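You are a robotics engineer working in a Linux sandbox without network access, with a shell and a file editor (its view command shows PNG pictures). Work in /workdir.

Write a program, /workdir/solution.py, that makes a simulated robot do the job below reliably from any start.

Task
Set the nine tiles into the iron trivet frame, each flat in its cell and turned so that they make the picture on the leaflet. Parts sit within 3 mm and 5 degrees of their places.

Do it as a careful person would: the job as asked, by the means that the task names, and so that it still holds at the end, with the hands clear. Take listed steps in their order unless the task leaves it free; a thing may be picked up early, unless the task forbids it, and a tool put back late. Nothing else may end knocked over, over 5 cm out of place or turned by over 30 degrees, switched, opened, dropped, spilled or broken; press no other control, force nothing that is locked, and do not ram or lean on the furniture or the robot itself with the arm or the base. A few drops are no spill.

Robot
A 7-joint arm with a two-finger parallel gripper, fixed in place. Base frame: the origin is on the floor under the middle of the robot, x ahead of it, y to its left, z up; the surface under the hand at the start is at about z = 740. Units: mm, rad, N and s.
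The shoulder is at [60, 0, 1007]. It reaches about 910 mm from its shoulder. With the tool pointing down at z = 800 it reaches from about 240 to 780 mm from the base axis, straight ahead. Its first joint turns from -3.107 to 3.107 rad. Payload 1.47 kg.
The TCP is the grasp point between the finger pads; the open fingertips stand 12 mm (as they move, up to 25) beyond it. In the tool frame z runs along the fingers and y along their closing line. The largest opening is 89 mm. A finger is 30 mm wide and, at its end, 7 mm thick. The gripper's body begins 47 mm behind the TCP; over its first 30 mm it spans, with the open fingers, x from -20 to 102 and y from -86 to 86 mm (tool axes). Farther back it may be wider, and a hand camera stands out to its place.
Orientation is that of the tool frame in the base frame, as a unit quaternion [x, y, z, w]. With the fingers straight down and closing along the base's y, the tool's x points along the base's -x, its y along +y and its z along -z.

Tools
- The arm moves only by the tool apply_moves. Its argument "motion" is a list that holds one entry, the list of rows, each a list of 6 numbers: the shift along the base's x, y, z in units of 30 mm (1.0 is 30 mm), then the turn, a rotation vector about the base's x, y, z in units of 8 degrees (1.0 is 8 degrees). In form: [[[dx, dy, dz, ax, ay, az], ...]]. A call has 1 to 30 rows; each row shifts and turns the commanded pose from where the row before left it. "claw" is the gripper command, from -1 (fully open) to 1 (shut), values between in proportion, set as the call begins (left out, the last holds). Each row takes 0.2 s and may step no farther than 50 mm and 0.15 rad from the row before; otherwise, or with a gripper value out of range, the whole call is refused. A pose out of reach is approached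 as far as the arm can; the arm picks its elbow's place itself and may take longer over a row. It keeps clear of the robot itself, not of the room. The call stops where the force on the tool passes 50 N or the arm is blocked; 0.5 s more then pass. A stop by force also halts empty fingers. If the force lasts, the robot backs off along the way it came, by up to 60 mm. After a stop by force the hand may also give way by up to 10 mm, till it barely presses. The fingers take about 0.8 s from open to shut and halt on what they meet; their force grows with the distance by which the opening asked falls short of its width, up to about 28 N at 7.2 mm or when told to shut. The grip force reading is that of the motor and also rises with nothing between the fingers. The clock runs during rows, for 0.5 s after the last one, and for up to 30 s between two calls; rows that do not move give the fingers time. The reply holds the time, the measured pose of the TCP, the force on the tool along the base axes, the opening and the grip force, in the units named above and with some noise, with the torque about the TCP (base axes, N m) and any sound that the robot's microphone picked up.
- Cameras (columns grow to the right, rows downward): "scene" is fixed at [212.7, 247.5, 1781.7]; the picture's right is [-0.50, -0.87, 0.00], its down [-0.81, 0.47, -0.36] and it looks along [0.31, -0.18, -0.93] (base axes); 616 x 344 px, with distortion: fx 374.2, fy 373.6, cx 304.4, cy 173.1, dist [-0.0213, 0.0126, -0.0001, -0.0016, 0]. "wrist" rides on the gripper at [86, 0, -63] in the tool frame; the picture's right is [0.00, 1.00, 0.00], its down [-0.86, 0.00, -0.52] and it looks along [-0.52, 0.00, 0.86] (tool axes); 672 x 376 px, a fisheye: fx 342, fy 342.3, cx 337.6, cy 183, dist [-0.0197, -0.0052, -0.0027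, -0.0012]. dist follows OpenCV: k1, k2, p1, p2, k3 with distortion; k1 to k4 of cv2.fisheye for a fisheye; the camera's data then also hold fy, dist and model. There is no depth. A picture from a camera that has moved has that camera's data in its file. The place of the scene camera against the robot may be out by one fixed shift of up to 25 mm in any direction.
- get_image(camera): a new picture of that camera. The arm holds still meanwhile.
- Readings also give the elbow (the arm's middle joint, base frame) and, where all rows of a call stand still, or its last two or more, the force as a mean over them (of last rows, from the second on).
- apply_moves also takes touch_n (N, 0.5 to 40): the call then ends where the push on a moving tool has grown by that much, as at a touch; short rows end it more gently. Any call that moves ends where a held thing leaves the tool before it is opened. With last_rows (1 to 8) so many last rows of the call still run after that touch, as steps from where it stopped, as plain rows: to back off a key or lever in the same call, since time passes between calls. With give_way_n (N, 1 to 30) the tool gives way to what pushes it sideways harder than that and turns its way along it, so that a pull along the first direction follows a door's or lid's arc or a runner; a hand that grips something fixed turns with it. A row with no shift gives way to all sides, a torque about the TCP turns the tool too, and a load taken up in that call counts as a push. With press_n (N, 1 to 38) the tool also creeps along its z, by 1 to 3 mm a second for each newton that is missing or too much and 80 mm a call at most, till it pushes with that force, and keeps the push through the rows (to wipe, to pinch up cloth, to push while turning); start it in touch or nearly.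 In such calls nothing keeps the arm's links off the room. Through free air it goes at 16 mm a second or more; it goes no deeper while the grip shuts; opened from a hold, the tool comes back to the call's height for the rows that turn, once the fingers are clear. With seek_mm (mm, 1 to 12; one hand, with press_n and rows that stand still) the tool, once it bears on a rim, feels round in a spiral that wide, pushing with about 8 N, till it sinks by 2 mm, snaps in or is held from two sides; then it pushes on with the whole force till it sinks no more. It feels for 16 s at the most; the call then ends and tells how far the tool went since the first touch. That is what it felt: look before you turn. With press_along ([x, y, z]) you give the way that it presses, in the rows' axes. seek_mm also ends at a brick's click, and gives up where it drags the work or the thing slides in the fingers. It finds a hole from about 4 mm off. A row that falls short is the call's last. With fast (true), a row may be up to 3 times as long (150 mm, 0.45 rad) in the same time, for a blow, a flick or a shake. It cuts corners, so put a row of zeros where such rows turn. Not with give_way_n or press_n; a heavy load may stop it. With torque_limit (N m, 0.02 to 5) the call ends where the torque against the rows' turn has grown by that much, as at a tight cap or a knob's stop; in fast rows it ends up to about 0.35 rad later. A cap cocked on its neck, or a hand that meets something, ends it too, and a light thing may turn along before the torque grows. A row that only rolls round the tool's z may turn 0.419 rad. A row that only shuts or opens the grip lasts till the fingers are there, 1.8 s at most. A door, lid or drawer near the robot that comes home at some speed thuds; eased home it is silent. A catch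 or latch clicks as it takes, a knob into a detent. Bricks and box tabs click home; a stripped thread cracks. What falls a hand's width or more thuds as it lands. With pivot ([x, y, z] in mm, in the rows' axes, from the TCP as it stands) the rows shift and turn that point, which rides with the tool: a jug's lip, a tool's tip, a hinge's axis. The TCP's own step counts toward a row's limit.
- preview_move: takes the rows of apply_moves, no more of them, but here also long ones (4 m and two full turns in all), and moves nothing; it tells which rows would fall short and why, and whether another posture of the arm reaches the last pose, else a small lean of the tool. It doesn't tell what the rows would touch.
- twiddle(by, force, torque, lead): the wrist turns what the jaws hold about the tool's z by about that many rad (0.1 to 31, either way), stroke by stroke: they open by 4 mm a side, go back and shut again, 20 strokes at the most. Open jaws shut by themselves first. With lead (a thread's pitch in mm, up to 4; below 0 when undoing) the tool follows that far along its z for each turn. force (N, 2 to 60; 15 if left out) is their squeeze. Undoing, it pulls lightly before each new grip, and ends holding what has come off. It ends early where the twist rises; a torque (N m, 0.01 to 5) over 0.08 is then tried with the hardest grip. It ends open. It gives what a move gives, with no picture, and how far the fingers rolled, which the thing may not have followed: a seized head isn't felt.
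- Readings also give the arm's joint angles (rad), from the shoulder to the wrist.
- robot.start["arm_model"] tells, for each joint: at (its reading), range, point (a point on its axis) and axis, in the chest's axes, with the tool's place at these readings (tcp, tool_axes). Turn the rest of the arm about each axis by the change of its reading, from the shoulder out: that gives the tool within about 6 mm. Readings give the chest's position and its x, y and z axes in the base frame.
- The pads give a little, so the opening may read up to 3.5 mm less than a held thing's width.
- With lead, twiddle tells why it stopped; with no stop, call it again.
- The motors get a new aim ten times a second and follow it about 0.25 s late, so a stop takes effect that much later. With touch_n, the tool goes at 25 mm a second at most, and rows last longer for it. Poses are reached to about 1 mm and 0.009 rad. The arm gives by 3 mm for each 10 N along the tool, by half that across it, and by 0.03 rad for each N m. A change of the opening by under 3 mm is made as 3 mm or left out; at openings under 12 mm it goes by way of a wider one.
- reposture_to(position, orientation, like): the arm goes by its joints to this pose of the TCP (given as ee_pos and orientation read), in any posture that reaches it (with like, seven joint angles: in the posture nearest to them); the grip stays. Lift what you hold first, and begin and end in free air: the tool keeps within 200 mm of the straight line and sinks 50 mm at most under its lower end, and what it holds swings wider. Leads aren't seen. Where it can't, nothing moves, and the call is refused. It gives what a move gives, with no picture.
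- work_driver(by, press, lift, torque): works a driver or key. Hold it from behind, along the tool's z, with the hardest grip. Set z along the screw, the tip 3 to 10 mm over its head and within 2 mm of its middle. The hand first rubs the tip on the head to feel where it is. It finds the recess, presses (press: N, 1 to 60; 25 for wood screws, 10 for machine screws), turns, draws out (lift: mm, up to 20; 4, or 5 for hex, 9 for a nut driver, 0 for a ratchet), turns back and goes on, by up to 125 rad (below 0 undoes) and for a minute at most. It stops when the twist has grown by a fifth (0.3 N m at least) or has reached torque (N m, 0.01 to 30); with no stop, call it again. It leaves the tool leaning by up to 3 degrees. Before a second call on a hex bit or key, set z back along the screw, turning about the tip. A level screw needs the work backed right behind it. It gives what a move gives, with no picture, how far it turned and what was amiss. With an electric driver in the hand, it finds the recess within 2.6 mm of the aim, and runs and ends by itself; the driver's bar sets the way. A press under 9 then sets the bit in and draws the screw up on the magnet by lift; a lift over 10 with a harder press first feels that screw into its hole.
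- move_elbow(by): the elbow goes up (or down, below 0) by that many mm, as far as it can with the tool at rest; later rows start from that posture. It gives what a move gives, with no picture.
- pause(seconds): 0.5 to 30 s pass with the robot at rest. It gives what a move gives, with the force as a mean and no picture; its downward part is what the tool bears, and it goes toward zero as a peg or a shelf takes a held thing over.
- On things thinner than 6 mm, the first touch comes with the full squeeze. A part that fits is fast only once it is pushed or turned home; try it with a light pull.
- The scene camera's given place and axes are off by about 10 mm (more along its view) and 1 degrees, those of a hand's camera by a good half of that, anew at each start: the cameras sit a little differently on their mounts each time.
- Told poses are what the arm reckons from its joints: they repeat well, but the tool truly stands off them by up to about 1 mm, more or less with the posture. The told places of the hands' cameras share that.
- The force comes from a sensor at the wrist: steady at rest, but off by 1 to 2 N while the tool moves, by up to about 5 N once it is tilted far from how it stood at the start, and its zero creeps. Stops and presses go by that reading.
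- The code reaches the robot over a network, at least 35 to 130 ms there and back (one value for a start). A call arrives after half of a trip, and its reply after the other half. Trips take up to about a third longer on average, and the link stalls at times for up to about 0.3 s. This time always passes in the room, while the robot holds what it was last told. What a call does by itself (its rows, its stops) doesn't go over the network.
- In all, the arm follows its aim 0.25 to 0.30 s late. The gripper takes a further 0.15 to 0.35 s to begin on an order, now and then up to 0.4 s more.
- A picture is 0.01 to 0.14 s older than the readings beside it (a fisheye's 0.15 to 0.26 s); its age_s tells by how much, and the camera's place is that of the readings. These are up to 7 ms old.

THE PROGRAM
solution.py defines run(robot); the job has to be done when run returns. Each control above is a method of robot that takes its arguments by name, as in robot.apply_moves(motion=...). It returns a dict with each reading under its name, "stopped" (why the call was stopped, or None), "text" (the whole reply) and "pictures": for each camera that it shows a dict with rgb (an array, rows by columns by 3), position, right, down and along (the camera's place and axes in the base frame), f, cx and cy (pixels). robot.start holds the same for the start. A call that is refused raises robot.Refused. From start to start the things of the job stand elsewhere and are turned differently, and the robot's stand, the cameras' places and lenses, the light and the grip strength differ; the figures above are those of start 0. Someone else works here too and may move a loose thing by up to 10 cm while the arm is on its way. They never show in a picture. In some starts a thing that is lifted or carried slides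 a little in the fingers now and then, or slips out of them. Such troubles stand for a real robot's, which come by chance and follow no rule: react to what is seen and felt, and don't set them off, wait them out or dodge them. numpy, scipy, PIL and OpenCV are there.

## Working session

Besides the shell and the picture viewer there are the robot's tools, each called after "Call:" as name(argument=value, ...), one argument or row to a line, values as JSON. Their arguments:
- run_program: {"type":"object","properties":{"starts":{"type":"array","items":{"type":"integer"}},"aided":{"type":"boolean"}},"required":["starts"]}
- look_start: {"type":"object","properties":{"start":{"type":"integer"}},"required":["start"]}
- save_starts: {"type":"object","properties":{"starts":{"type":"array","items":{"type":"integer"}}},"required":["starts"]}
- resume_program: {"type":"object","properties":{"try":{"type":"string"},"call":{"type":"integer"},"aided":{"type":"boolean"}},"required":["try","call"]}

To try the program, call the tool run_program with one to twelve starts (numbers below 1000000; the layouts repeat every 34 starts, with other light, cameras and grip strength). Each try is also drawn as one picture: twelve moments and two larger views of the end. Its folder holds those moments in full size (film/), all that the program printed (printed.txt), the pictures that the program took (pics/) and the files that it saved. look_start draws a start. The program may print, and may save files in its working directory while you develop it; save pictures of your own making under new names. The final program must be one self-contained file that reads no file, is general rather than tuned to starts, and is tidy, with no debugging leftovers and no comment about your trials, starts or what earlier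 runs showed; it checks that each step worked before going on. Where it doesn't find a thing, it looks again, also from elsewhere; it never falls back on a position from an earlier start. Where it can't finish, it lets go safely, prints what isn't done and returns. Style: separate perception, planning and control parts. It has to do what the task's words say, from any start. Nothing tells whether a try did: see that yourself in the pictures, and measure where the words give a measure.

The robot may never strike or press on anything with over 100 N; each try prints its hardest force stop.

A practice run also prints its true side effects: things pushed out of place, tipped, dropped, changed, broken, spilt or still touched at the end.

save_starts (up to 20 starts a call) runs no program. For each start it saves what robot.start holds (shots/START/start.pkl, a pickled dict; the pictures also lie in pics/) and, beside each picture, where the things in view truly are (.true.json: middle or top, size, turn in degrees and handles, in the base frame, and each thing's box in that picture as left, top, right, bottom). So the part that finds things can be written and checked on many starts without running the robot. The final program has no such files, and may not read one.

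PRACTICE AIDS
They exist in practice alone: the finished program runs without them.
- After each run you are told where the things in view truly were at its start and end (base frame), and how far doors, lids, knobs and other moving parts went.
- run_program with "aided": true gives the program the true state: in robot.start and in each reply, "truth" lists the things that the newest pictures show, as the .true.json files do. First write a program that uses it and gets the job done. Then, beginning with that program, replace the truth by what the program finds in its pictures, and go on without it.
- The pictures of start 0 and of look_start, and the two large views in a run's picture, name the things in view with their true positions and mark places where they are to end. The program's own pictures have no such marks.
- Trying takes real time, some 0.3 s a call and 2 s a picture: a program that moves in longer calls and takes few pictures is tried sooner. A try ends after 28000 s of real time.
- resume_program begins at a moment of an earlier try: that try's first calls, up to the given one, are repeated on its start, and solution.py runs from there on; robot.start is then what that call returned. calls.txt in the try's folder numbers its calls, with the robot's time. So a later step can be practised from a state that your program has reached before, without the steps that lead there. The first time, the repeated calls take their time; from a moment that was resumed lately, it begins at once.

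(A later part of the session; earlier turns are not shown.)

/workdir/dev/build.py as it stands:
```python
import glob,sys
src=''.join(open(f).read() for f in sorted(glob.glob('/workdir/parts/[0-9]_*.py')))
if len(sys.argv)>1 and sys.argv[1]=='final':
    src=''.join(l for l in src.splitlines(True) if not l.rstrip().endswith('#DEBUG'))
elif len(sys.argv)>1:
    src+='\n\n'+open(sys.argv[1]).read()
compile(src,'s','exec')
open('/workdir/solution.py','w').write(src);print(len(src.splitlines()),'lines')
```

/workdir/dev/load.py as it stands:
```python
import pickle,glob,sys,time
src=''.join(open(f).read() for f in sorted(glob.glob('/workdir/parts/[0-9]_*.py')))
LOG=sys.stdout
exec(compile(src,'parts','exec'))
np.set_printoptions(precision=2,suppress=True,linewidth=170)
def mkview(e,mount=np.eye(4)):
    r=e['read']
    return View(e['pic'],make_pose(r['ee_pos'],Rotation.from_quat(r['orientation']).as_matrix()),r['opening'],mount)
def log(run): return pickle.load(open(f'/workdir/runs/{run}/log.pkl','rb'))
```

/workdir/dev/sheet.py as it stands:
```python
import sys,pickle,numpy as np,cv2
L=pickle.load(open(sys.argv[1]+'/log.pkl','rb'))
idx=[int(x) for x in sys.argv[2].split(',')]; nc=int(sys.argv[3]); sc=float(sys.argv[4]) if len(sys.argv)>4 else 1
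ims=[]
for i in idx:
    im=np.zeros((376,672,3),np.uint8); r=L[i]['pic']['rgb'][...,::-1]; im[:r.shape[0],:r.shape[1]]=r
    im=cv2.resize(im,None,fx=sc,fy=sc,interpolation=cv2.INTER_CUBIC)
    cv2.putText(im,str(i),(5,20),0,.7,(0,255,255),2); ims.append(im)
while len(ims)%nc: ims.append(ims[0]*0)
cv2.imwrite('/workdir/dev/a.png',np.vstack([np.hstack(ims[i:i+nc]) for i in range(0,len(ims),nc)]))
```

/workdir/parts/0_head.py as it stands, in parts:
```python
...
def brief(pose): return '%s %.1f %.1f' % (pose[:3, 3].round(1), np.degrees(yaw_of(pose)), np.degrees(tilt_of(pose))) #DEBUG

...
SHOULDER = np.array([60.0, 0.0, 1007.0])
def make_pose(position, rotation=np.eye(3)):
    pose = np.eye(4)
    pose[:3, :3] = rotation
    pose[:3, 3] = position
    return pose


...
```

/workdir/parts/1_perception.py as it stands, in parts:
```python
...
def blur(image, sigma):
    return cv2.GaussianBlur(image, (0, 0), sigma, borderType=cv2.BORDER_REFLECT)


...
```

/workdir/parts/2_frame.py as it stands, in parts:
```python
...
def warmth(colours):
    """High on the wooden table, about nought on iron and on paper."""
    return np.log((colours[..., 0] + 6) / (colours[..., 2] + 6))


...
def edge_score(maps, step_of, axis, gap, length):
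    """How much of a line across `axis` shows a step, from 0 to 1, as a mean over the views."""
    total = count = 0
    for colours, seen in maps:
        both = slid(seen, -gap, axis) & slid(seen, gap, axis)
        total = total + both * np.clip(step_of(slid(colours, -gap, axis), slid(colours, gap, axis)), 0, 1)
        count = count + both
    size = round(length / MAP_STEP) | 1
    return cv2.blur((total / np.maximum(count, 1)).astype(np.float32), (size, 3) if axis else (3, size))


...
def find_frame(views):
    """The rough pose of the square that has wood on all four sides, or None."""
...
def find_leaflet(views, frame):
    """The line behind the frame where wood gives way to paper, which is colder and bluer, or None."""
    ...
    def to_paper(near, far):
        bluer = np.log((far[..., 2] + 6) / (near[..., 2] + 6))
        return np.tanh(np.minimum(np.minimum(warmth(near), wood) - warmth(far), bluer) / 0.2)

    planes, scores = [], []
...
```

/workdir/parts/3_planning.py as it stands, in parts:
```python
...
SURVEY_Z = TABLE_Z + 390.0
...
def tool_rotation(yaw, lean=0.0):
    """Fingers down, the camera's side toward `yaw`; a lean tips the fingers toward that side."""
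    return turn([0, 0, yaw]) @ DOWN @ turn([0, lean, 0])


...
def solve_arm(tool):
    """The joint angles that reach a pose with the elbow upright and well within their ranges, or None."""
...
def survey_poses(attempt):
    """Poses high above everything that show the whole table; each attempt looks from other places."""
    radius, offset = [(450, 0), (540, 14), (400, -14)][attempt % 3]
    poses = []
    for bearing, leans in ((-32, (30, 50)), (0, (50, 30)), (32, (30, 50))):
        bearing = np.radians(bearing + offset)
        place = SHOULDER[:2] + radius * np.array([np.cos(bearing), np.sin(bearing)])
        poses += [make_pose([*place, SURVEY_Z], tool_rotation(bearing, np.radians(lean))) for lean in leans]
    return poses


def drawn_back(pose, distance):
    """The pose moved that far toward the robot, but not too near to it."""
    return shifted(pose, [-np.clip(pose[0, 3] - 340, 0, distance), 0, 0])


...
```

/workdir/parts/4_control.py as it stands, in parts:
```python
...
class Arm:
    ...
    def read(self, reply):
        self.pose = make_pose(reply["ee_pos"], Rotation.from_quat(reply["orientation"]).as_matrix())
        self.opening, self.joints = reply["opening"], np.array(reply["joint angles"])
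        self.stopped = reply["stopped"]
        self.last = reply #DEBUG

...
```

View /workdir/runs/008_start0/film.png

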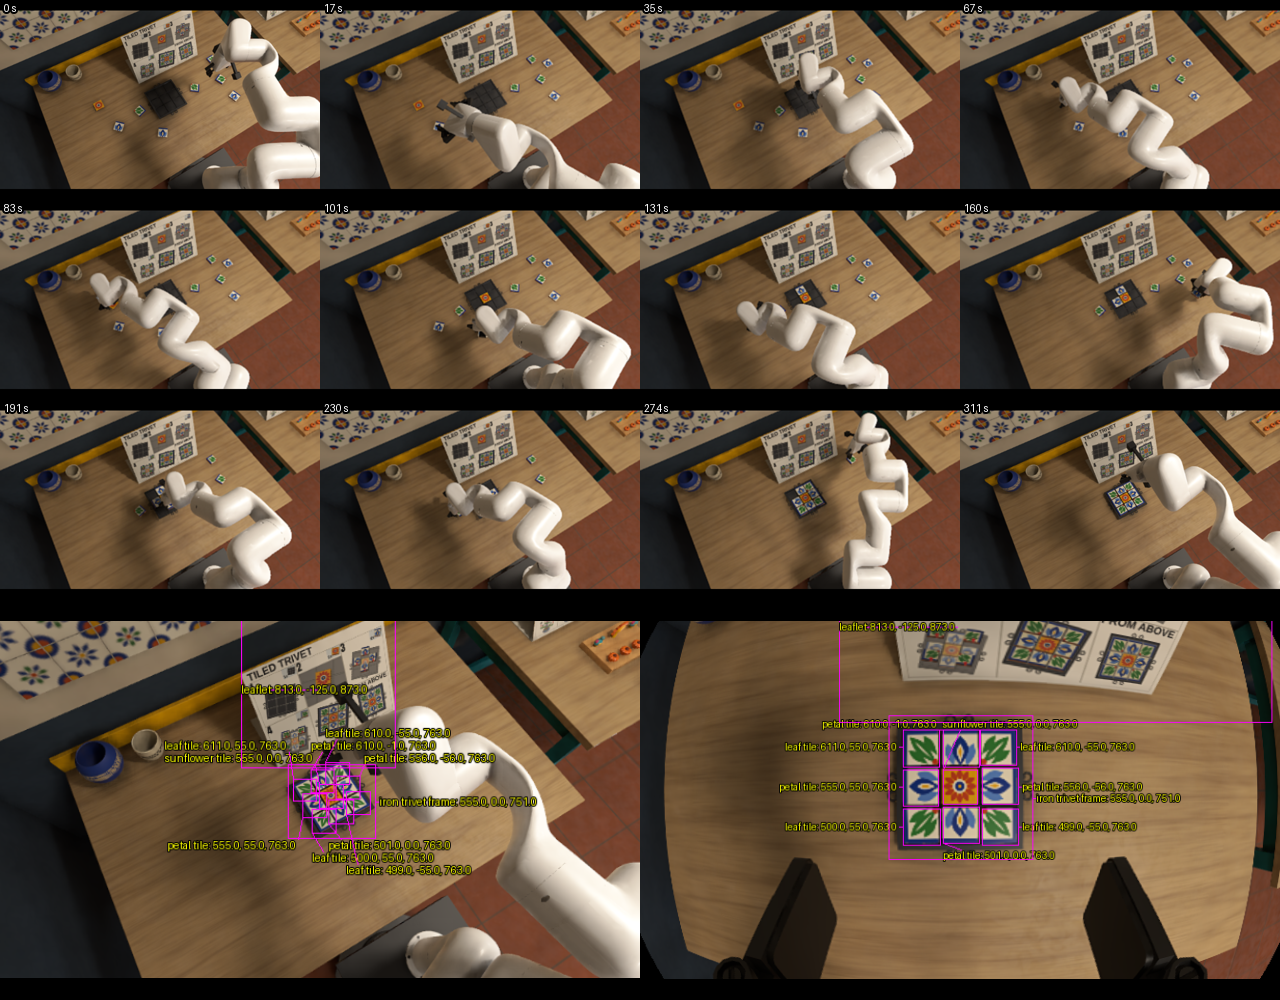

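```bash
cd /workdir && cut -c1-230 runs/008_start0/log.txt | head -100
```

```text
   move 4 {'claw': -1.0} to [ 478.2 -223.1 1130. ] 180.0 0.1 err [ 0.3 -0.2 -0.2] [0.  0.1 0. ] q [-0.44  0.01 -0.05  1.56  0.    1.57  2.65] o 88.8 F [0.4, -0.1, -0.2] t 1.4 
   reposture [ 442.2 -238.7 1130.1] -31.8 29.9 [-0.54 -0.48 -0.02  2.23 -0.01  0.87  0.01] None
   move 4 {} to [ 441.6 -238.5 1130. ] -32.0 30.0 err [-0.2  0.3  0.4] [-0.   0.1  0. ] q [-0.54 -0.48 -0.02  2.23 -0.01  0.87  0.01] o 88.8 F [0.1, -0.2, 0.1] t 6.5 
  picture 0
   move 6 {} to [ 441.6 -238.5 1130. ] -32.0 50.0 err [0.1 0.4 0.2] [-0.  -0.1  0.1] q [-0.54 -0.65 -0.02  2.56 -0.02  0.36  0.02] o 88.8 F [0.0, -0.1, 0.1] t 8.3 
  picture 1
   move 10 {} to [ 510.    0. 1130.] 0.0 50.0 err [-0.2  0.6  0.2] [-0.  -0.2 -0.3] q [-0.08 -0.66  0.08  2.57  0.12  0.36 -0.08] o 88.8 F [0.0, -0.1, 0.4] t 11.0 
  picture 2
   move 6 {} to [ 510.    0. 1130.] 0.0 30.0 err [-0.2 -0.   0.2] [-0.1 -0.3  0.2] q [-0.11 -0.49  0.09  2.24  0.07  0.86 -0.05] o 88.8 F [0.1, -0.1, 0.2] t 12.9 
  picture 3
   move 10 {} to [ 441.6  238.5 1130. ] 32.0 30.0 err [0.2 0.3 0. ] [-0.1 -0.  -0.1] q [ 0.18 -0.51  0.3   2.23  0.23  0.89 -0.17] o 88.8 F [-0.1, -0.1, 0.2] t 15.5 
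  picture 4
   move 6 {} to [ 441.6  238.5 1130. ] 32.0 50.0 err [-0.1  0.   0.5] [-0.2  0.  -0.1] q [ 0.3  -0.67  0.25  2.55  0.38  0.39 -0.28] o 88.8 F [-0.1, -0.3, 0.4] t 17.4 
  picture 5
peak 0.80
mount [1.35 4.01 9.98] [0.04 0.03 0.08] frame [554.    2.2 763. ] [ 0.02  0.01 -0.14] [132, 98, 168, 168, 135, 112] [0.18 0.69]
peak 0.80
   move 19 {} to [554.    2.1 883. ] 90.2 0.0 err [-0.7 -0.2  1.1] [-0.1 -0.1 -0.1] q [ 0.39  0.19 -0.4   2.08  0.09  0.89 -1.63] o 88.8 F [0.1, 0.0, 0.2] t 24.0 
  picture 6
   move 5 {} to [554.    2.1 823. ] 90.2 0.0 err [-0.7 -0.3  0.7] [-0.  -0.2 -0.2] q [ 0.36  0.3  -0.36  2.13  0.16  0.74 -1.68] o 88.8 F [0.1, 0.1, 0.1] t 25.7 
  picture 7
   move 17 {} to [554.    2.1 863. ] 0.2 0.0 err [ 0.3 -0.   0.2] [-0.  -0.4 -0. ] q [ 0.6   0.25 -0.62  2.1   0.2   0.84 -0.14] o 88.8 F [-0.3, 0.1, 0.2] t 29.7 
  picture 8
   move 17 {} to [554.    2.1 823. ] -89.8 0.0 err [-0.4 -0.1 -1. ] [ 0.1  0.1 -0.2] q [ 0.79  0.41 -0.82  2.11  0.43  0.79  1.27] o 88.8 F [0.1, 0.2, 0.1] t 33.8 
  picture 9
   move 5 {} to [554.    2.1 883. ] -89.8 0.0 err [ 0.1 -0.  -0.4] [ 0.1  0.1 -0.2] q [ 0.86  0.28 -0.9   2.07  0.28  0.92  1.37] o 88.8 F [-0.1, 0.2, -0.2] t 35.4 
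  picture 10
mount [0.63 3.92 8.49] [0.3  0.21 0.12] frame [556.   1. 763.] [ 0.01 -0.01 -0.1 ] [126, 78, 125, 78, 124] [0.1  0.25]
peak 0.84
SURVEY frame [556.   1. 763.] 0.1 0.0 leaflet [1135.2  594.1  740. ] -0.5 0.0 [('petal', '[ 572.6 -460.5  751. ] 1.1 0.0', 1.0), ('petal', '[394.  112.3 751. ] -34.9 0.0', 1.0), ('leaf', '[565.  161.8 751. ] -163.4 0.0', 1.0), ('l
PLAN sunflower [711.5 351.8 751. ] 1.5 0.0 grip [ 1.2  0.  18.3] 0.0 15.0 None cost 9.0
   move 19 {'claw': -0.4864864864864866} to [712.7 351.8 814.3] 1.5 15.0 err [-0.7  0.4 -1.1] [-0.  -0.2 -0.3] q [ 0.73  1.   -0.35  1.09  0.2   0.86  0.43] o 66.0 F [0.1, -0.1, 0.3] t 56.8 
  picture 11
  seen [('sunflower', '[711.4 351.  751.1] 1.5 0.2', 0.99)]
   move 14 {'touch_n': 3.0} to [712.6 351.  759.5] 1.5 15.0 err [0.1 0.9 4. ] [-0.  -0.1 -0.3] q [ 0.71  1.09 -0.33  1.08  0.21  0.78  0.44] o 66.0 F [-0.4, -0.2, 0.5] t 61.1 stopped in row 13: the force on the tool changed by as 
  table at -0.0
   move 2 {} to [712.6 351.  769.3] 1.5 15.0 err [-0.4  0.6 -0.5] [-0.  -0.1 -0.3] q [ 0.72  1.07 -0.33  1.09  0.21  0.78  0.44] o 66.0 F [-0.1, -0.1, 0.2] t 62.1 
   move 2 {'claw': 1.0} to [712.5 351.2 769.2] 1.5 15.0 err [-0.1  0.4  0.5] [-0.1 -0.2 -0.1] q [ 0.72  1.07 -0.33  1.09  0.21  0.78  0.43] o 49.9 F [0.1, -0.1, -0.1] t 64.2 
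   move 4 {} to [712.5 351.3 814.3] 1.5 15.0 err [-0.3 -0.3 -0.6] [-0.1 -0.2 -0.1] q [ 0.72  1.   -0.34  1.09  0.19  0.86  0.43] o 49.9 F [0.0, -0.1, -0.5] t 65.6 
   move 4 {} to [682.3 277.1 814.3] 24.0 15.0 err [-0.5  0.2 -0.6] [ 0.3  0.1 -0.1] q [ 0.56  0.72 -0.18  1.55  0.2   0.62 -0.12] o 49.9 F [0.2, -0.3, -0.5] t 67.1 
   move 21 {'touch_n': 3.0} to [682.3 277.1 765.3] 24.0 15.0 err [0.6 0.6 4.5] [ 0.3  0.1 -0.1] q [ 0.55  0.81 -0.16  1.55  0.21  0.54 -0.13] o 49.9 F [0.0, -0.1, 0.7] t 72.2 stopped in row 20: the force on the tool changed by as 
   move 2 {'claw': -0.3288288288288288} to [682.3 277.1 769.8] 24.0 15.0 err [0.2 0.  0. ] [ 0.3  0.1 -0.1] q [ 0.55  0.8  -0.16  1.55  0.21  0.54 -0.13] o 58.9 F [0.2, 0.0, 0.1] t 73.6 
   move 7 {} to [682.4 277.1 814.8] 24.0 15.0 err [ 0.3 -0.3 -0.3] [ 0.3  0.1 -0.1] q [ 0.56  0.72 -0.17  1.55  0.19  0.62 -0.11] o 59.1 F [0.3, -0.2, -0.1] t 75.6 
PLAN sunflower [681.2 276.6 751. ] 24.0 0.0 grip [ 0.   0.  18.7] 0.0 0.0 (0, 0) cost 1.1
   move 6 {'claw': -0.4864864864864866} to [681.2 276.6 814.7] 24.0 0.0 err [-0.1  0.6 -0.3] [ 0.1 -0.1 -0.1] q [ 0.52  0.91 -0.17  1.13  0.16  1.11 -0.07] o 66.0 F [0.2, -0.2, 0.0] t 77.5 
  picture 12
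  seen [('sunflower', '[681.4 277.4 751. ] 24.4 0.1', 0.97)]
   move 15 {'touch_n': 3.0} to [681.4 277.4 756.3] 24.4 0.0 err [0.1 0.5 3.9] [ 0.  -0.1 -0.1] q [ 0.52  1.   -0.16  1.14  0.16  1.01 -0.08] o 66.0 F [-0.2, -0.3, 0.8] t 82.4 stopped in row 14: the force on the tool changed by as 
  table at -0.1
   move 2 {} to [681.4 277.4 769.6] 24.4 0.0 err [0.3 0.8 0.1] [ 0.2 -0.2 -0.1] q [ 0.52  0.98 -0.16  1.14  0.16  1.03 -0.08] o 66.0 F [0.1, -0.1, -0.2] t 83.4 
   move 2 {'claw': 1.0} to [681.5 277.6 769.6] 24.4 0.0 err [0.3 0.5 0.3] [ 0.2 -0.2 -0.1] q [ 0.52  0.98 -0.16  1.14  0.16  1.03 -0.08] o 49.9 F [0.2, -0.1, -0.3] t 85.5 
   move 4 {} to [681.6 277.7 814.7] 24.4 0.0 err [-0.4  0.2  0.4] [ 0.1 -0.1 -0.1] q [ 0.52  0.92 -0.16  1.13  0.14  1.11 -0.07] o 49.9 F [0.1, -0.2, -0.5] t 86.9 
   move 16 {} to [556.    1.  814.7] 0.1 0.0 err [-1.   0.1 -0.1] [ 0.2  0.1 -0.1] q [ 0.33  0.32 -0.34  2.13  0.16  0.72 -0.12] o 49.9 F [0.0, -0.1, -0.4] t 90.7 
  picture 13
  held 0.92 [-1.1  0.5 -0.2] 0.3 0.3 tilt [0.03 0.27 0.25]
  frame fit [ 0.14 -0.26  0.05] [-0.    0.01  0.01] [81. 12.] 94
   move 13 {'touch_n': 3.0} to [557.3   0.1 785.9] -0.2 0.3 err [0.  0.2 1.8] [-0.   0.  -0.3] q [ 0.31  0.39 -0.32  2.13  0.2   0.66 -0.13] o 49.9 F [-0.3, -0.1, 0.5] t 94.6 stopped in row 13: the force on the tool changed by as 
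  down at -0.2
   move 2 {'claw': -0.3288288288288288} to [557.3   0.1 787.7] -0.2 0.3 err [0.  0.2 0. ] [-0.   0.  -0.3] q [ 0.31  0.39 -0.32  2.13  0.2   0.66 -0.13] o 59.1 F [0.1, -0.2, 0.0] t 96.2 
   move 7 {} to [557.3   0.2 832.7] -0.2 0.3 err [-0.4 -0.5 -0.2] [-0.   0.  -0.3] q [ 0.33  0.29 -0.34  2.11  0.14  0.77 -0.09] o 59.1 F [0.0, 0.1, -0.1] t 98.2 
  picture 14
  frame fit [-0.22 -0.24 -0.09] [0.02 0.   0.03] [68. 18.] 86
  CHECK (0, 0) 0.98 [ 0.2  0.3 -0. ] -0.3 0.1 True
PLAN petal [394.  112.3 751. ] -34.9 0.0 grip [ 0.   0.  18.7] 0.0 0.0 (1, 0) cost 0.9
   move 9 {'claw': -0.4864864864864866} to [394.  112.3 814.7] -34.9 0.0 err [-0.  -0.4 -0.3] [ 0.  -0.3 -0.3] q [ 0.55 -0.11 -0.24  2.66 -0.04  0.58  0.97] o 66.0 F [0.1, -0.2, -0.3] t 101.2 
  picture 15
  seen [('petal', '[394.3 112.3 750.9] -35.1 0.1', 0.98)]
   move 15 {'touch_n': 3.0} to [394.3 112.3 756.3] -35.1 0.0 err [-0.4 -0.2  3.7] [ 0.  -0.3 -0.2] q [ 0.56  0.08 -0.22  2.68  0.04  0.38  0.91] o 66.0 F [0.4, 0.0, 0.1] t 105.3 stopped in row 13: the force on the tool changed by 
  table at -0.3
   move 2 {} to [394.3 112.3 769.4] -35.1 0.0 err [-0.8 -0.4  0. ] [ 0.  -0.3 -0.2] q [ 0.56  0.04 -0.23  2.68  0.02  0.41  0.92] o 66.0 F [0.1, -0.1, -0.2] t 106.3 
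   move 2 {'claw': 1.0} to [394.1 112.2 769.4] -35.1 0.0 err [-0.4 -0.2  0. ] [ 0.1 -0.1 -0.2] q [ 0.56  0.04 -0.23  2.68  0.02  0.41  0.92] o 49.9 F [0.1, -0.1, -0.1] t 108.5 
   move 4 {} to [394.  112.2 814.7] -35.1 0.0 err [-0.4  0.   0.1] [ 0.1 -0.1 -0.2] q [ 0.54 -0.11 -0.22  2.66 -0.04  0.58  0.97] o 49.9 F [0.0, -0.1, -0.7] t 109.8 
   move 13 {} to [611.    1.1 814.7] 0.1 0.0 err [-0.4  0.  -0.3] [ 0.  -0.1 -0.2] q [ 0.23  0.47 -0.25  1.89  0.16  0.8  -0.1 ] o 49.9 F [0.1, 0.1, -0.6] t 113.0 
  picture 16
  held 0.95 [0.9 0.7 0.3] -0.0 0.0 tilt [ 0.03  0.02 -0.  ]
  frame fit [ 0.19 -0.09  0.1 ] [-0.06  0.02 -0.17] [42. 26.] 83
   move 13 {'touch_n': 3.0} to [610.3   0.1 785.5] -0.1 0.1 err [0.2 0.1 2.1] [ 0.  0. -0.] q [ 0.22  0.52 -0.23  1.9   0.17  0.74 -0.12] o 49.9 F [0.1, 0.1, 0.6] t 117.0 stopped in row 13: the force on the tool changed by as much
  down at 0.1
   move 2 {'claw': -0.3288288288288288} to [610.3   0.1 787.6] -0.1 0.1 err [ 0.2  0.1 -0.1] [ 0.  0. -0.] q [ 0.22  0.52 -0.23  1.9   0.17  0.74 -0.11] o 59.1 F [0.1, 0.1, 0.3] t 118.3 
   move 7 {} to [610.3   0.1 832.6] -0.1 0.1 err [ 0.3  0.4 -0.2] [ 0. -0. -0.] q [ 0.22  0.44 -0.25  1.88  0.14  0.84 -0.09] o 59.1 F [0.1, -0.3, 0.0] t 120.3 
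  picture 17
  frame fit [ 0.39 -0.15 -0.25] [-0.    0.04 -0.15] [41. 53.] 107
  CHECK (1, 0) 0.99 [ 0.2  0.4 -0.1] -0.0 0.4 True
PLAN petal [542.5 303.9 751. ] -43.1 0.0 grip [ 0.   0.  18.7] 0.0 0.0 (0, 1) cost 1.2
   move 12 {'claw': -0.4864864864864866} to [542.5 303.9 814.7] -43.1 0.0 err [-0.  -0.3 -0.2] [-0.  -0.1  0. ] q [ 0.76  0.52 -0.22  1.8   0.15  0.83  1.22] o 66.0 F [0.2, -0.1, 0.1] t 123.8 
  picture 18
  seen [('petal', '[543.  303.8 751.1] -43.1 0.4', 0.99)]
   move 15 {'touch_n': 3.0} to [543.  303.8 756.3] -43.1 0.0 err [ 0.3 -0.1  3.7] [-0.  -0.1  0. ] q [ 0.74  0.63 -0.2   1.81  0.18  0.72  1.2 ] o 66.0 F [-0.1, -0.2, 0.9] t 128.2 stopped in row 14: the force on the tool changed b
  table at -0.3
   move 2 {} to [543.  303.8 769.4] -43.1 0.0 err [0.4 0.  0.2] [-0.  -0.1  0. ] q [ 0.74  0.61 -0.2   1.81  0.17  0.74  1.2 ] o 66.0 F [0.1, -0.1, 0.0] t 129.1 
   move 2 {'claw': 1.0} to [543.1 303.8 769.4] -43.1 0.0 err [0.3 0.  0.3] [-0.1 -0.1  0. ] q [ 0.74  0.61 -0.2   1.81  0.17  0.74  1.2 ] o 49.9 F [0.2, 0.1, -0.1] t 131.3 
   move 4 {} to [543.2 303.8 814.7] -43.1 0.0 err [-0.1  0.  -0.1] [-0.1 -0.1  0. ] q [ 0.75  0.53 -0.22  1.8   0.14  0.84  1.22] o 49.9 F [0.0, 0.0, -0.7] t 132.6 
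   move 23 {} to [555.9  56.  814.7] 90.1 0.0 err [-0.6 -0.4 -0.7] [ 0.2  0.  -0.2] q [ 0.05  0.31  0.07  2.12 -0.03  0.71 -1.44] o 49.9 F [-0.2, 0.1, -0.3] t 137.8 
  picture 19
  held 0.92 [ 0.3 -0.5  0.1] 0.0 0.0 tilt [-0.    0.03  0.01]
  frame fit [0.2  0.11 0.03] [0.   0.02 0.06] [27. 41.] 81
   move 13 {'touch_n': 3.0} to [555.5  55.8 785.6] 90.1 0.2 err [ 0.2 -0.3  2.3] [-0.1 -0.1 -0.3] q [ 0.05  0.37  0.06  2.13 -0.04  0.65 -1.43] o 49.9 F [0.3, 0.3, 0.6] t 141.9 stopped in row 13: the force on the tool changed by a
  down at 0.3
   move 2 {'claw': -0.3288288288288288} to [555.5  55.8 787.9] 90.1 0.2 err [ 0.2 -0.3  0. ] [-0.  -0.  -0.3] q [ 0.05  0.37  0.06  2.13 -0.04  0.65 -1.43] o 59.1 F [0.3, 0.2, 0.2] t 143.3 
   move 7 {} to [555.6  55.7 832.9] 90.1 0.2 err [-0.7 -0.1 -0.5] [-0.  -0.  -0.3] q [ 0.04  0.28  0.07  2.11 -0.03  0.76 -1.44] o 59.1 F [0.0, 0.2, -0.2] t 145.2 
```

```bash
cd /workdir && grep -v "move\|picture" runs/008_start0/log.txt | cut -c1-160 | tail -n +28; python dev/sheet.py runs/008_start0 0,1,2,3,4,5 2 1.2
```

```text
  seen [('petal', '[543.  303.8 751.1] -43.1 0.4', 0.99)]
  table at -0.3
  held 0.92 [ 0.3 -0.5  0.1] 0.0 0.0 tilt [-0.    0.03  0.01]
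  frame fit [0.2  0.11 0.03] [0.   0.02 0.06] [27. 41.] 81
  down at 0.3
  frame fit [ 0.14  0.11 -0.19] [-0.02 -0.04  0.08] [66. 40.] 110
  CHECK (0, 1) 0.98 [ 0.1 -0.4 -0. ] -0.2 0.3 True
PLAN petal [ 372.9 -361.3  751. ] -71.7 0.0 grip [ 0.   0.  18.7] 0.0 0.0 (0, -1) cost 1.2
  seen [('petal', '[ 372.3 -360.9  751.2] -71.7 0.1', 0.99)]
  table at -0.4
  held 0.92 [-0.6  0.4  0.3] -0.1 0.0 tilt [ 0.03  0.01 -0.14]
  frame fit [-0.19 -0.54 -0.07] [ 0.01 -0.03  0.07] [30. 42.] 76
  down at 2.8
  frame fit [-0.22 -0.35 -0.11] [0.08 0.02 0.13] [36. 39.] 81
  CHECK (0, -1) 0.99 [ 0.4  0.6 -0.1] -0.1 0.1 True
PLAN petal [ 572.6 -460.5  751. ] 1.1 0.0 grip [ 0.   0.  18.7] 180.0 0.0 (-1, 0) cost 2.8
  seen [('petal', '[ 572.2 -460.5  751.7] 1.0 0.8', 0.99)]
  table at -0.1
  held 0.94 [-1.5 -0.8  0.4] 0.0 0.4 tilt [-0.31  0.18  0.01]
  frame fit [-0.13 -0.4  -0.1 ] [ 0.01  0.02 -0.02] [50. 15.] 65
  down at 0.1
  frame fit [-0.1  -0.04 -0.05] [-0.    0.01  0.01] [48. 24.] 72
  CHECK (-1, 0) 0.99 [-0.5 -0.3 -0.2] -0.3 0.2 True
PLAN leaf [ 530.8 -187.1  751. ] 144.0 0.0 grip [ 0.   0.  18.7] 90.0 0.0 (-1, -1) cost 2.6
  seen [('leaf', '[ 530.7 -186.9  750.8] 143.9 0.4', 1.0)]
  table at -0.1
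  held 0.97 [-0.3  0.4  0.1] 0.0 0.4 tilt [0.18 0.31 0.03]
  frame fit [-0.54  0.04 -0.07] [ 0.02 -0.01  0.04] [30. 54.] 87
  down at 4.0
  frame fit [-0.34 -0.23 -0.15] [0.06 0.01 0.  ] [49. 74.] 125
  CHECK (-1, -1) 0.99 [ 0.4 -0.2 -0.1] 0.1 0.3 True
PLAN leaf [565.  161.8 751. ] -163.4 0.0 grip [ 0.   0.  18.7] 180.0 0.0 (-1, 1) cost 2.7
  seen [('leaf', '[565.4 161.5 751.1] -163.7 0.4', 0.99)]
  table at -0.2
  held 0.97 [ 2.5 -0.5  0.1] 0.1 0.4 tilt [-0.03  0.38  0.09]
  frame fit [-0.13  0.18 -0.18] [0.   0.01 0.  ] [21. 29.] 50
  down at 4.9
  frame fit [ 0.11  0.24 -0.34] [ 0.02 -0.04  0.01] [41. 48.] 90
  CHECK (-1, 1) 1.00 [ 0.1 -0.4  0.3] 0.6 0.4 True
PLAN leaf [ 502.6 -355.3  751. ] 22.8 0.0 grip [ 0.   0.  18.7] 0.0 0.0 (1, -1) cost 3.4
  seen [('leaf', '[ 502.  -355.4  750.7] 22.9 0.2', 0.95)]
  table at -0.1
  held 0.94 [-1.7  0.2 -0.3] 0.1 0.5 tilt [0.41 0.3  0.08]
  frame fit [-0.39 -0.66  0.37] [-0.01  0.02  0.03] [26. 44.] 74
  down at 3.7
  frame fit [-0.27 -0.16  0.06] [ 0.05  0.   -0.01] [40. 58.] 101
  CHECK (1, -1) 0.99 [-0.7  0.2 -0.1] 0.1 0.2 True
PLAN leaf [ 643.4 -388.8  751. ] 5.2 0.0 grip [ 0.   0.  18.7] 0.0 0.0 (1, 1) cost 3.5
  seen [('leaf', '[ 642.7 -389.3  750.5] 5.2 0.3', 0.94)]
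  table at -0.2
  held 0.97 [-1.2  0.5 -0.1] -0.0 0.1 tilt [ 0.07 -0.04 -0.05]
  frame fit [-0.15 -0.12  0.11] [-0.04 -0.03 -0.02] [30. 28.] 72
  down at 3.4
  frame fit [ 0.04 -0.26  0.18] [0.02 0.02 0.03] [62. 33.] 106
  CHECK (1, 1) 0.99 [ 0.2  0.4 -0.2] 0.1 0.0 True
  frame fit [ 0.31 -0.03 -0.05] [-0.01  0.02 -0.02] [35. 84.] 119
  CHECK (-1, -1) 1.00 [ 0.6  0.4 -0.3] 0.2 0.2 True
  CHECK (-1, 0) 0.26 [ 10.8  11.8 -23.1] 2.0 6.2 False
  CHECK (-1, 1) 0.99 [-0.1 -0.  -0.7] 0.9 0.5 True
  CHECK (0, -1) 1.00 [0.5 0.7 0.1] -0.0 0.2 True
  CHECK (0, 0) 0.99 [ 0.2  0.2 -0. ] -0.3 0.1 True
  CHECK (0, 1) 0.99 [ 0.  -0.4 -0.5] -0.1 0.3 True
  CHECK (1, -1) 1.00 [-0.4  0.2  0. ] 0.0 0.2 True
  CHECK (1, 0) 1.00 [ 0.2 -0.8 -0. ] 0.0 0.1 True
  CHECK (1, 1) 0.99 [ 0.4  0.3 -0.2] -0.0 0.3 True
  frame fit [-0.29 -0.16 -0.17] [ 0.05 -0.01  0.01] [16. 82.] 98
  CHECK (-1, 0) 1.00 [-0.7 -0.4 -0.1] -0.2 0.1 True
```

View /workdir/dev/a.png

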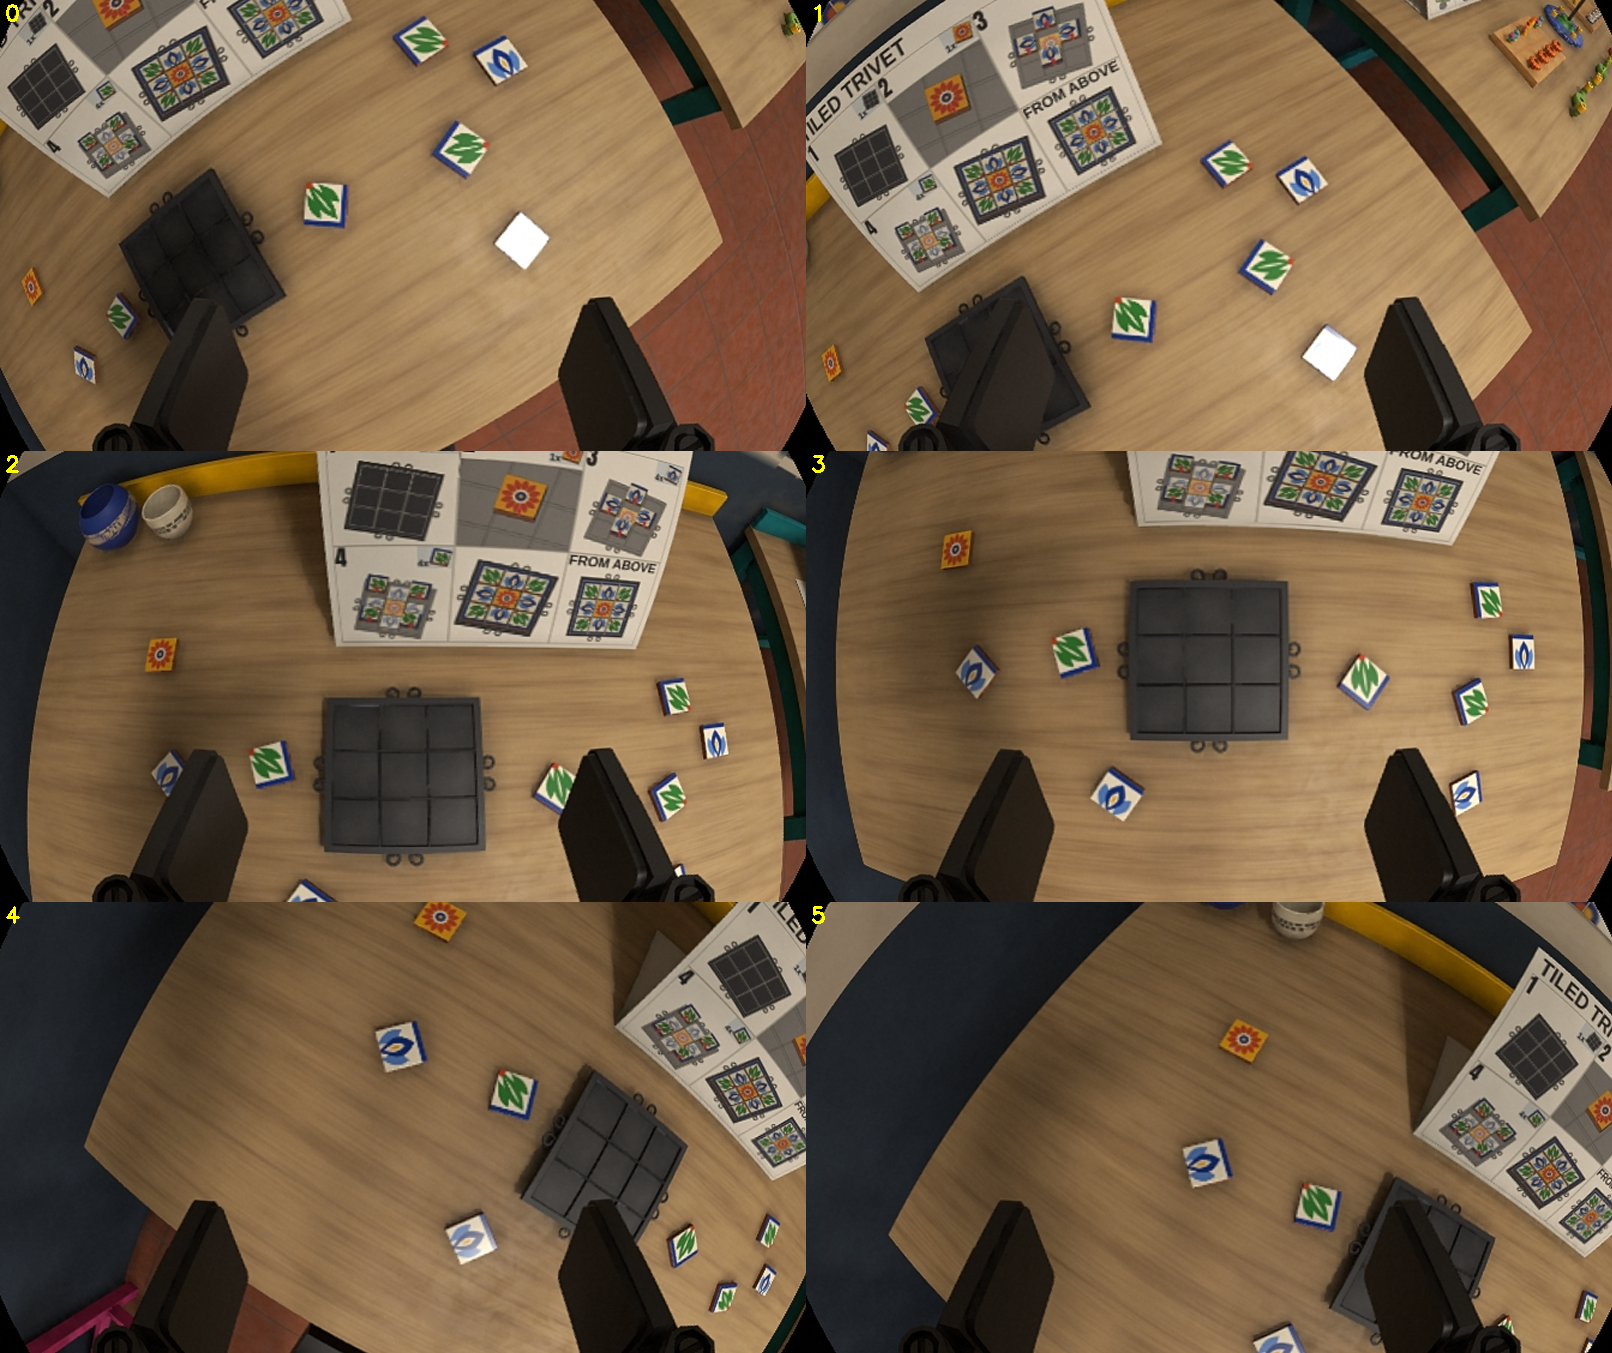

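```bash
cd /workdir && ls runs/008_start0 runs/008_start0/film runs/008_start0/pics | head -50; python - <<'EOF'
p='parts/2_frame.py';s=open(p).read()
s=s.replace('''        bluer = np.log((far[..., 2] + 6) / (near[..., 2] + 6))
        return np.tanh(np.minimum(np.minimum(warmth(near), wood) - warmth(far), bluer) / 0.2)
''','''        gain = np.log((far + 6) / (near + 6))
        step = np.minimum(np.minimum(warmth(near), wood) - warmth(far), gain[..., 2])
        return np.tanh(step / 0.2) * (np.abs(warmth(near) - wood) < 0.45) * (gain[..., 1] > -0.35)
''')
s=s.replace('''    return cv2.blur((total / np.maximum(count, 1)).astype(np.float32), (size, 3) if axis else (3, size))
''','''    mean = (total / np.maximum(count, 1)).astype(np.float32)
    return cv2.blur(mean, (size, 3) if axis else (3, size), borderType=cv2.BORDER_CONSTANT)
''')
open(p,'w').write(s)
p='parts/3_planning.py';s=open(p).read()
a=s.index('    radius, offset = [(450');b=s.index('def drawn_back')
s=s[:a]+'''    radius, offset = [(450, 0), (520, 14), (400, -14)][attempt % 3]
    stops = [(-34, 0, 30), (-26, 80, 50), (0, 80, 50), (0, 0, 30), (34, 0, 30), (26, 80, 50)]
    poses = []
    for bearing, farther, lean in stops:
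        bearing = np.radians(bearing + offset)
        place = SHOULDER[:2] + (radius + farther) * np.array([np.cos(bearing), np.sin(bearing)])
        poses.append(make_pose([*place, SURVEY_Z], tool_rotation(bearing, np.radians(lean))))
    return poses


'''+s[b:]
open(p,'w').write(s)
EOF
cat > dev/t12.py <<'EOF'
exec(open('/workdir/dev/load.py').read())
L=log('008_start0');V=[mkview(e,L[12]['mount']) for e in L[:6]]
print(brief(find_leaflet(V,find_frame(V))))
M=pickle.load(open('dev/mounts.pkl','rb'))
for s in [7,18,23,26]:
    V=[mkview(e,M[s]) for e in log(f'007_start{s}')[:3]];print(brief(find_leaflet(V,find_frame(V))))
print([solve_arm(p) is not None for k in range(3) for p in survey_poses(k)])
EOF
python dev/t12.py; python dev/build.py
```

```text
runs/008_start0:
calls.txt
film
film.png
log.pkl
log.txt
pics
printed.txt
solution.py

runs/008_start0/film:
00_0s.png
01_17s.png
02_35s.png
03_67s.png
04_83s.png
05_101s.png
06_131s.png
07_160s.png
08_191s.png
09_230s.png
10_274s.png
11_311s.png

runs/008_start0/pics:
000_scene.json
000_scene.png
000_wrist.json
000_wrist.png
005_wrist.json
005_wrist.png
007_wrist.json
007_wrist.png
010_wrist.json
010_wrist.png
012_wrist.json
012_wrist.png
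014_wrist.json
014_wrist.png
017_wrist.json
017_wrist.png
020_wrist.json
020_wrist.png
022_wrist.json
022_wrist.png
025_wrist.json
025_wrist.png
027_wrist.json
027_wrist.png
030_wrist.json
peak 0.81
peak 0.78
[ 720.9 -125.9  740. ] -0.5 0.0
peak 0.83
peak 0.72
[896.   -2.8 740. ] 2.5 0.0
peak 0.79
peak 0.68
[738.5 161.4 740. ] -9.5 0.0
peak 0.80
peak 0.69
[845.9 -84.3 740. ] 2.6 0.0
peak 0.83
peak 0.71
[908.6 -12.2 740. ] 5.5 0.0
[True, True, True, True, True, True, True, True, True, True, True, True, True, True, True, True, True, True]
1434 lines
```

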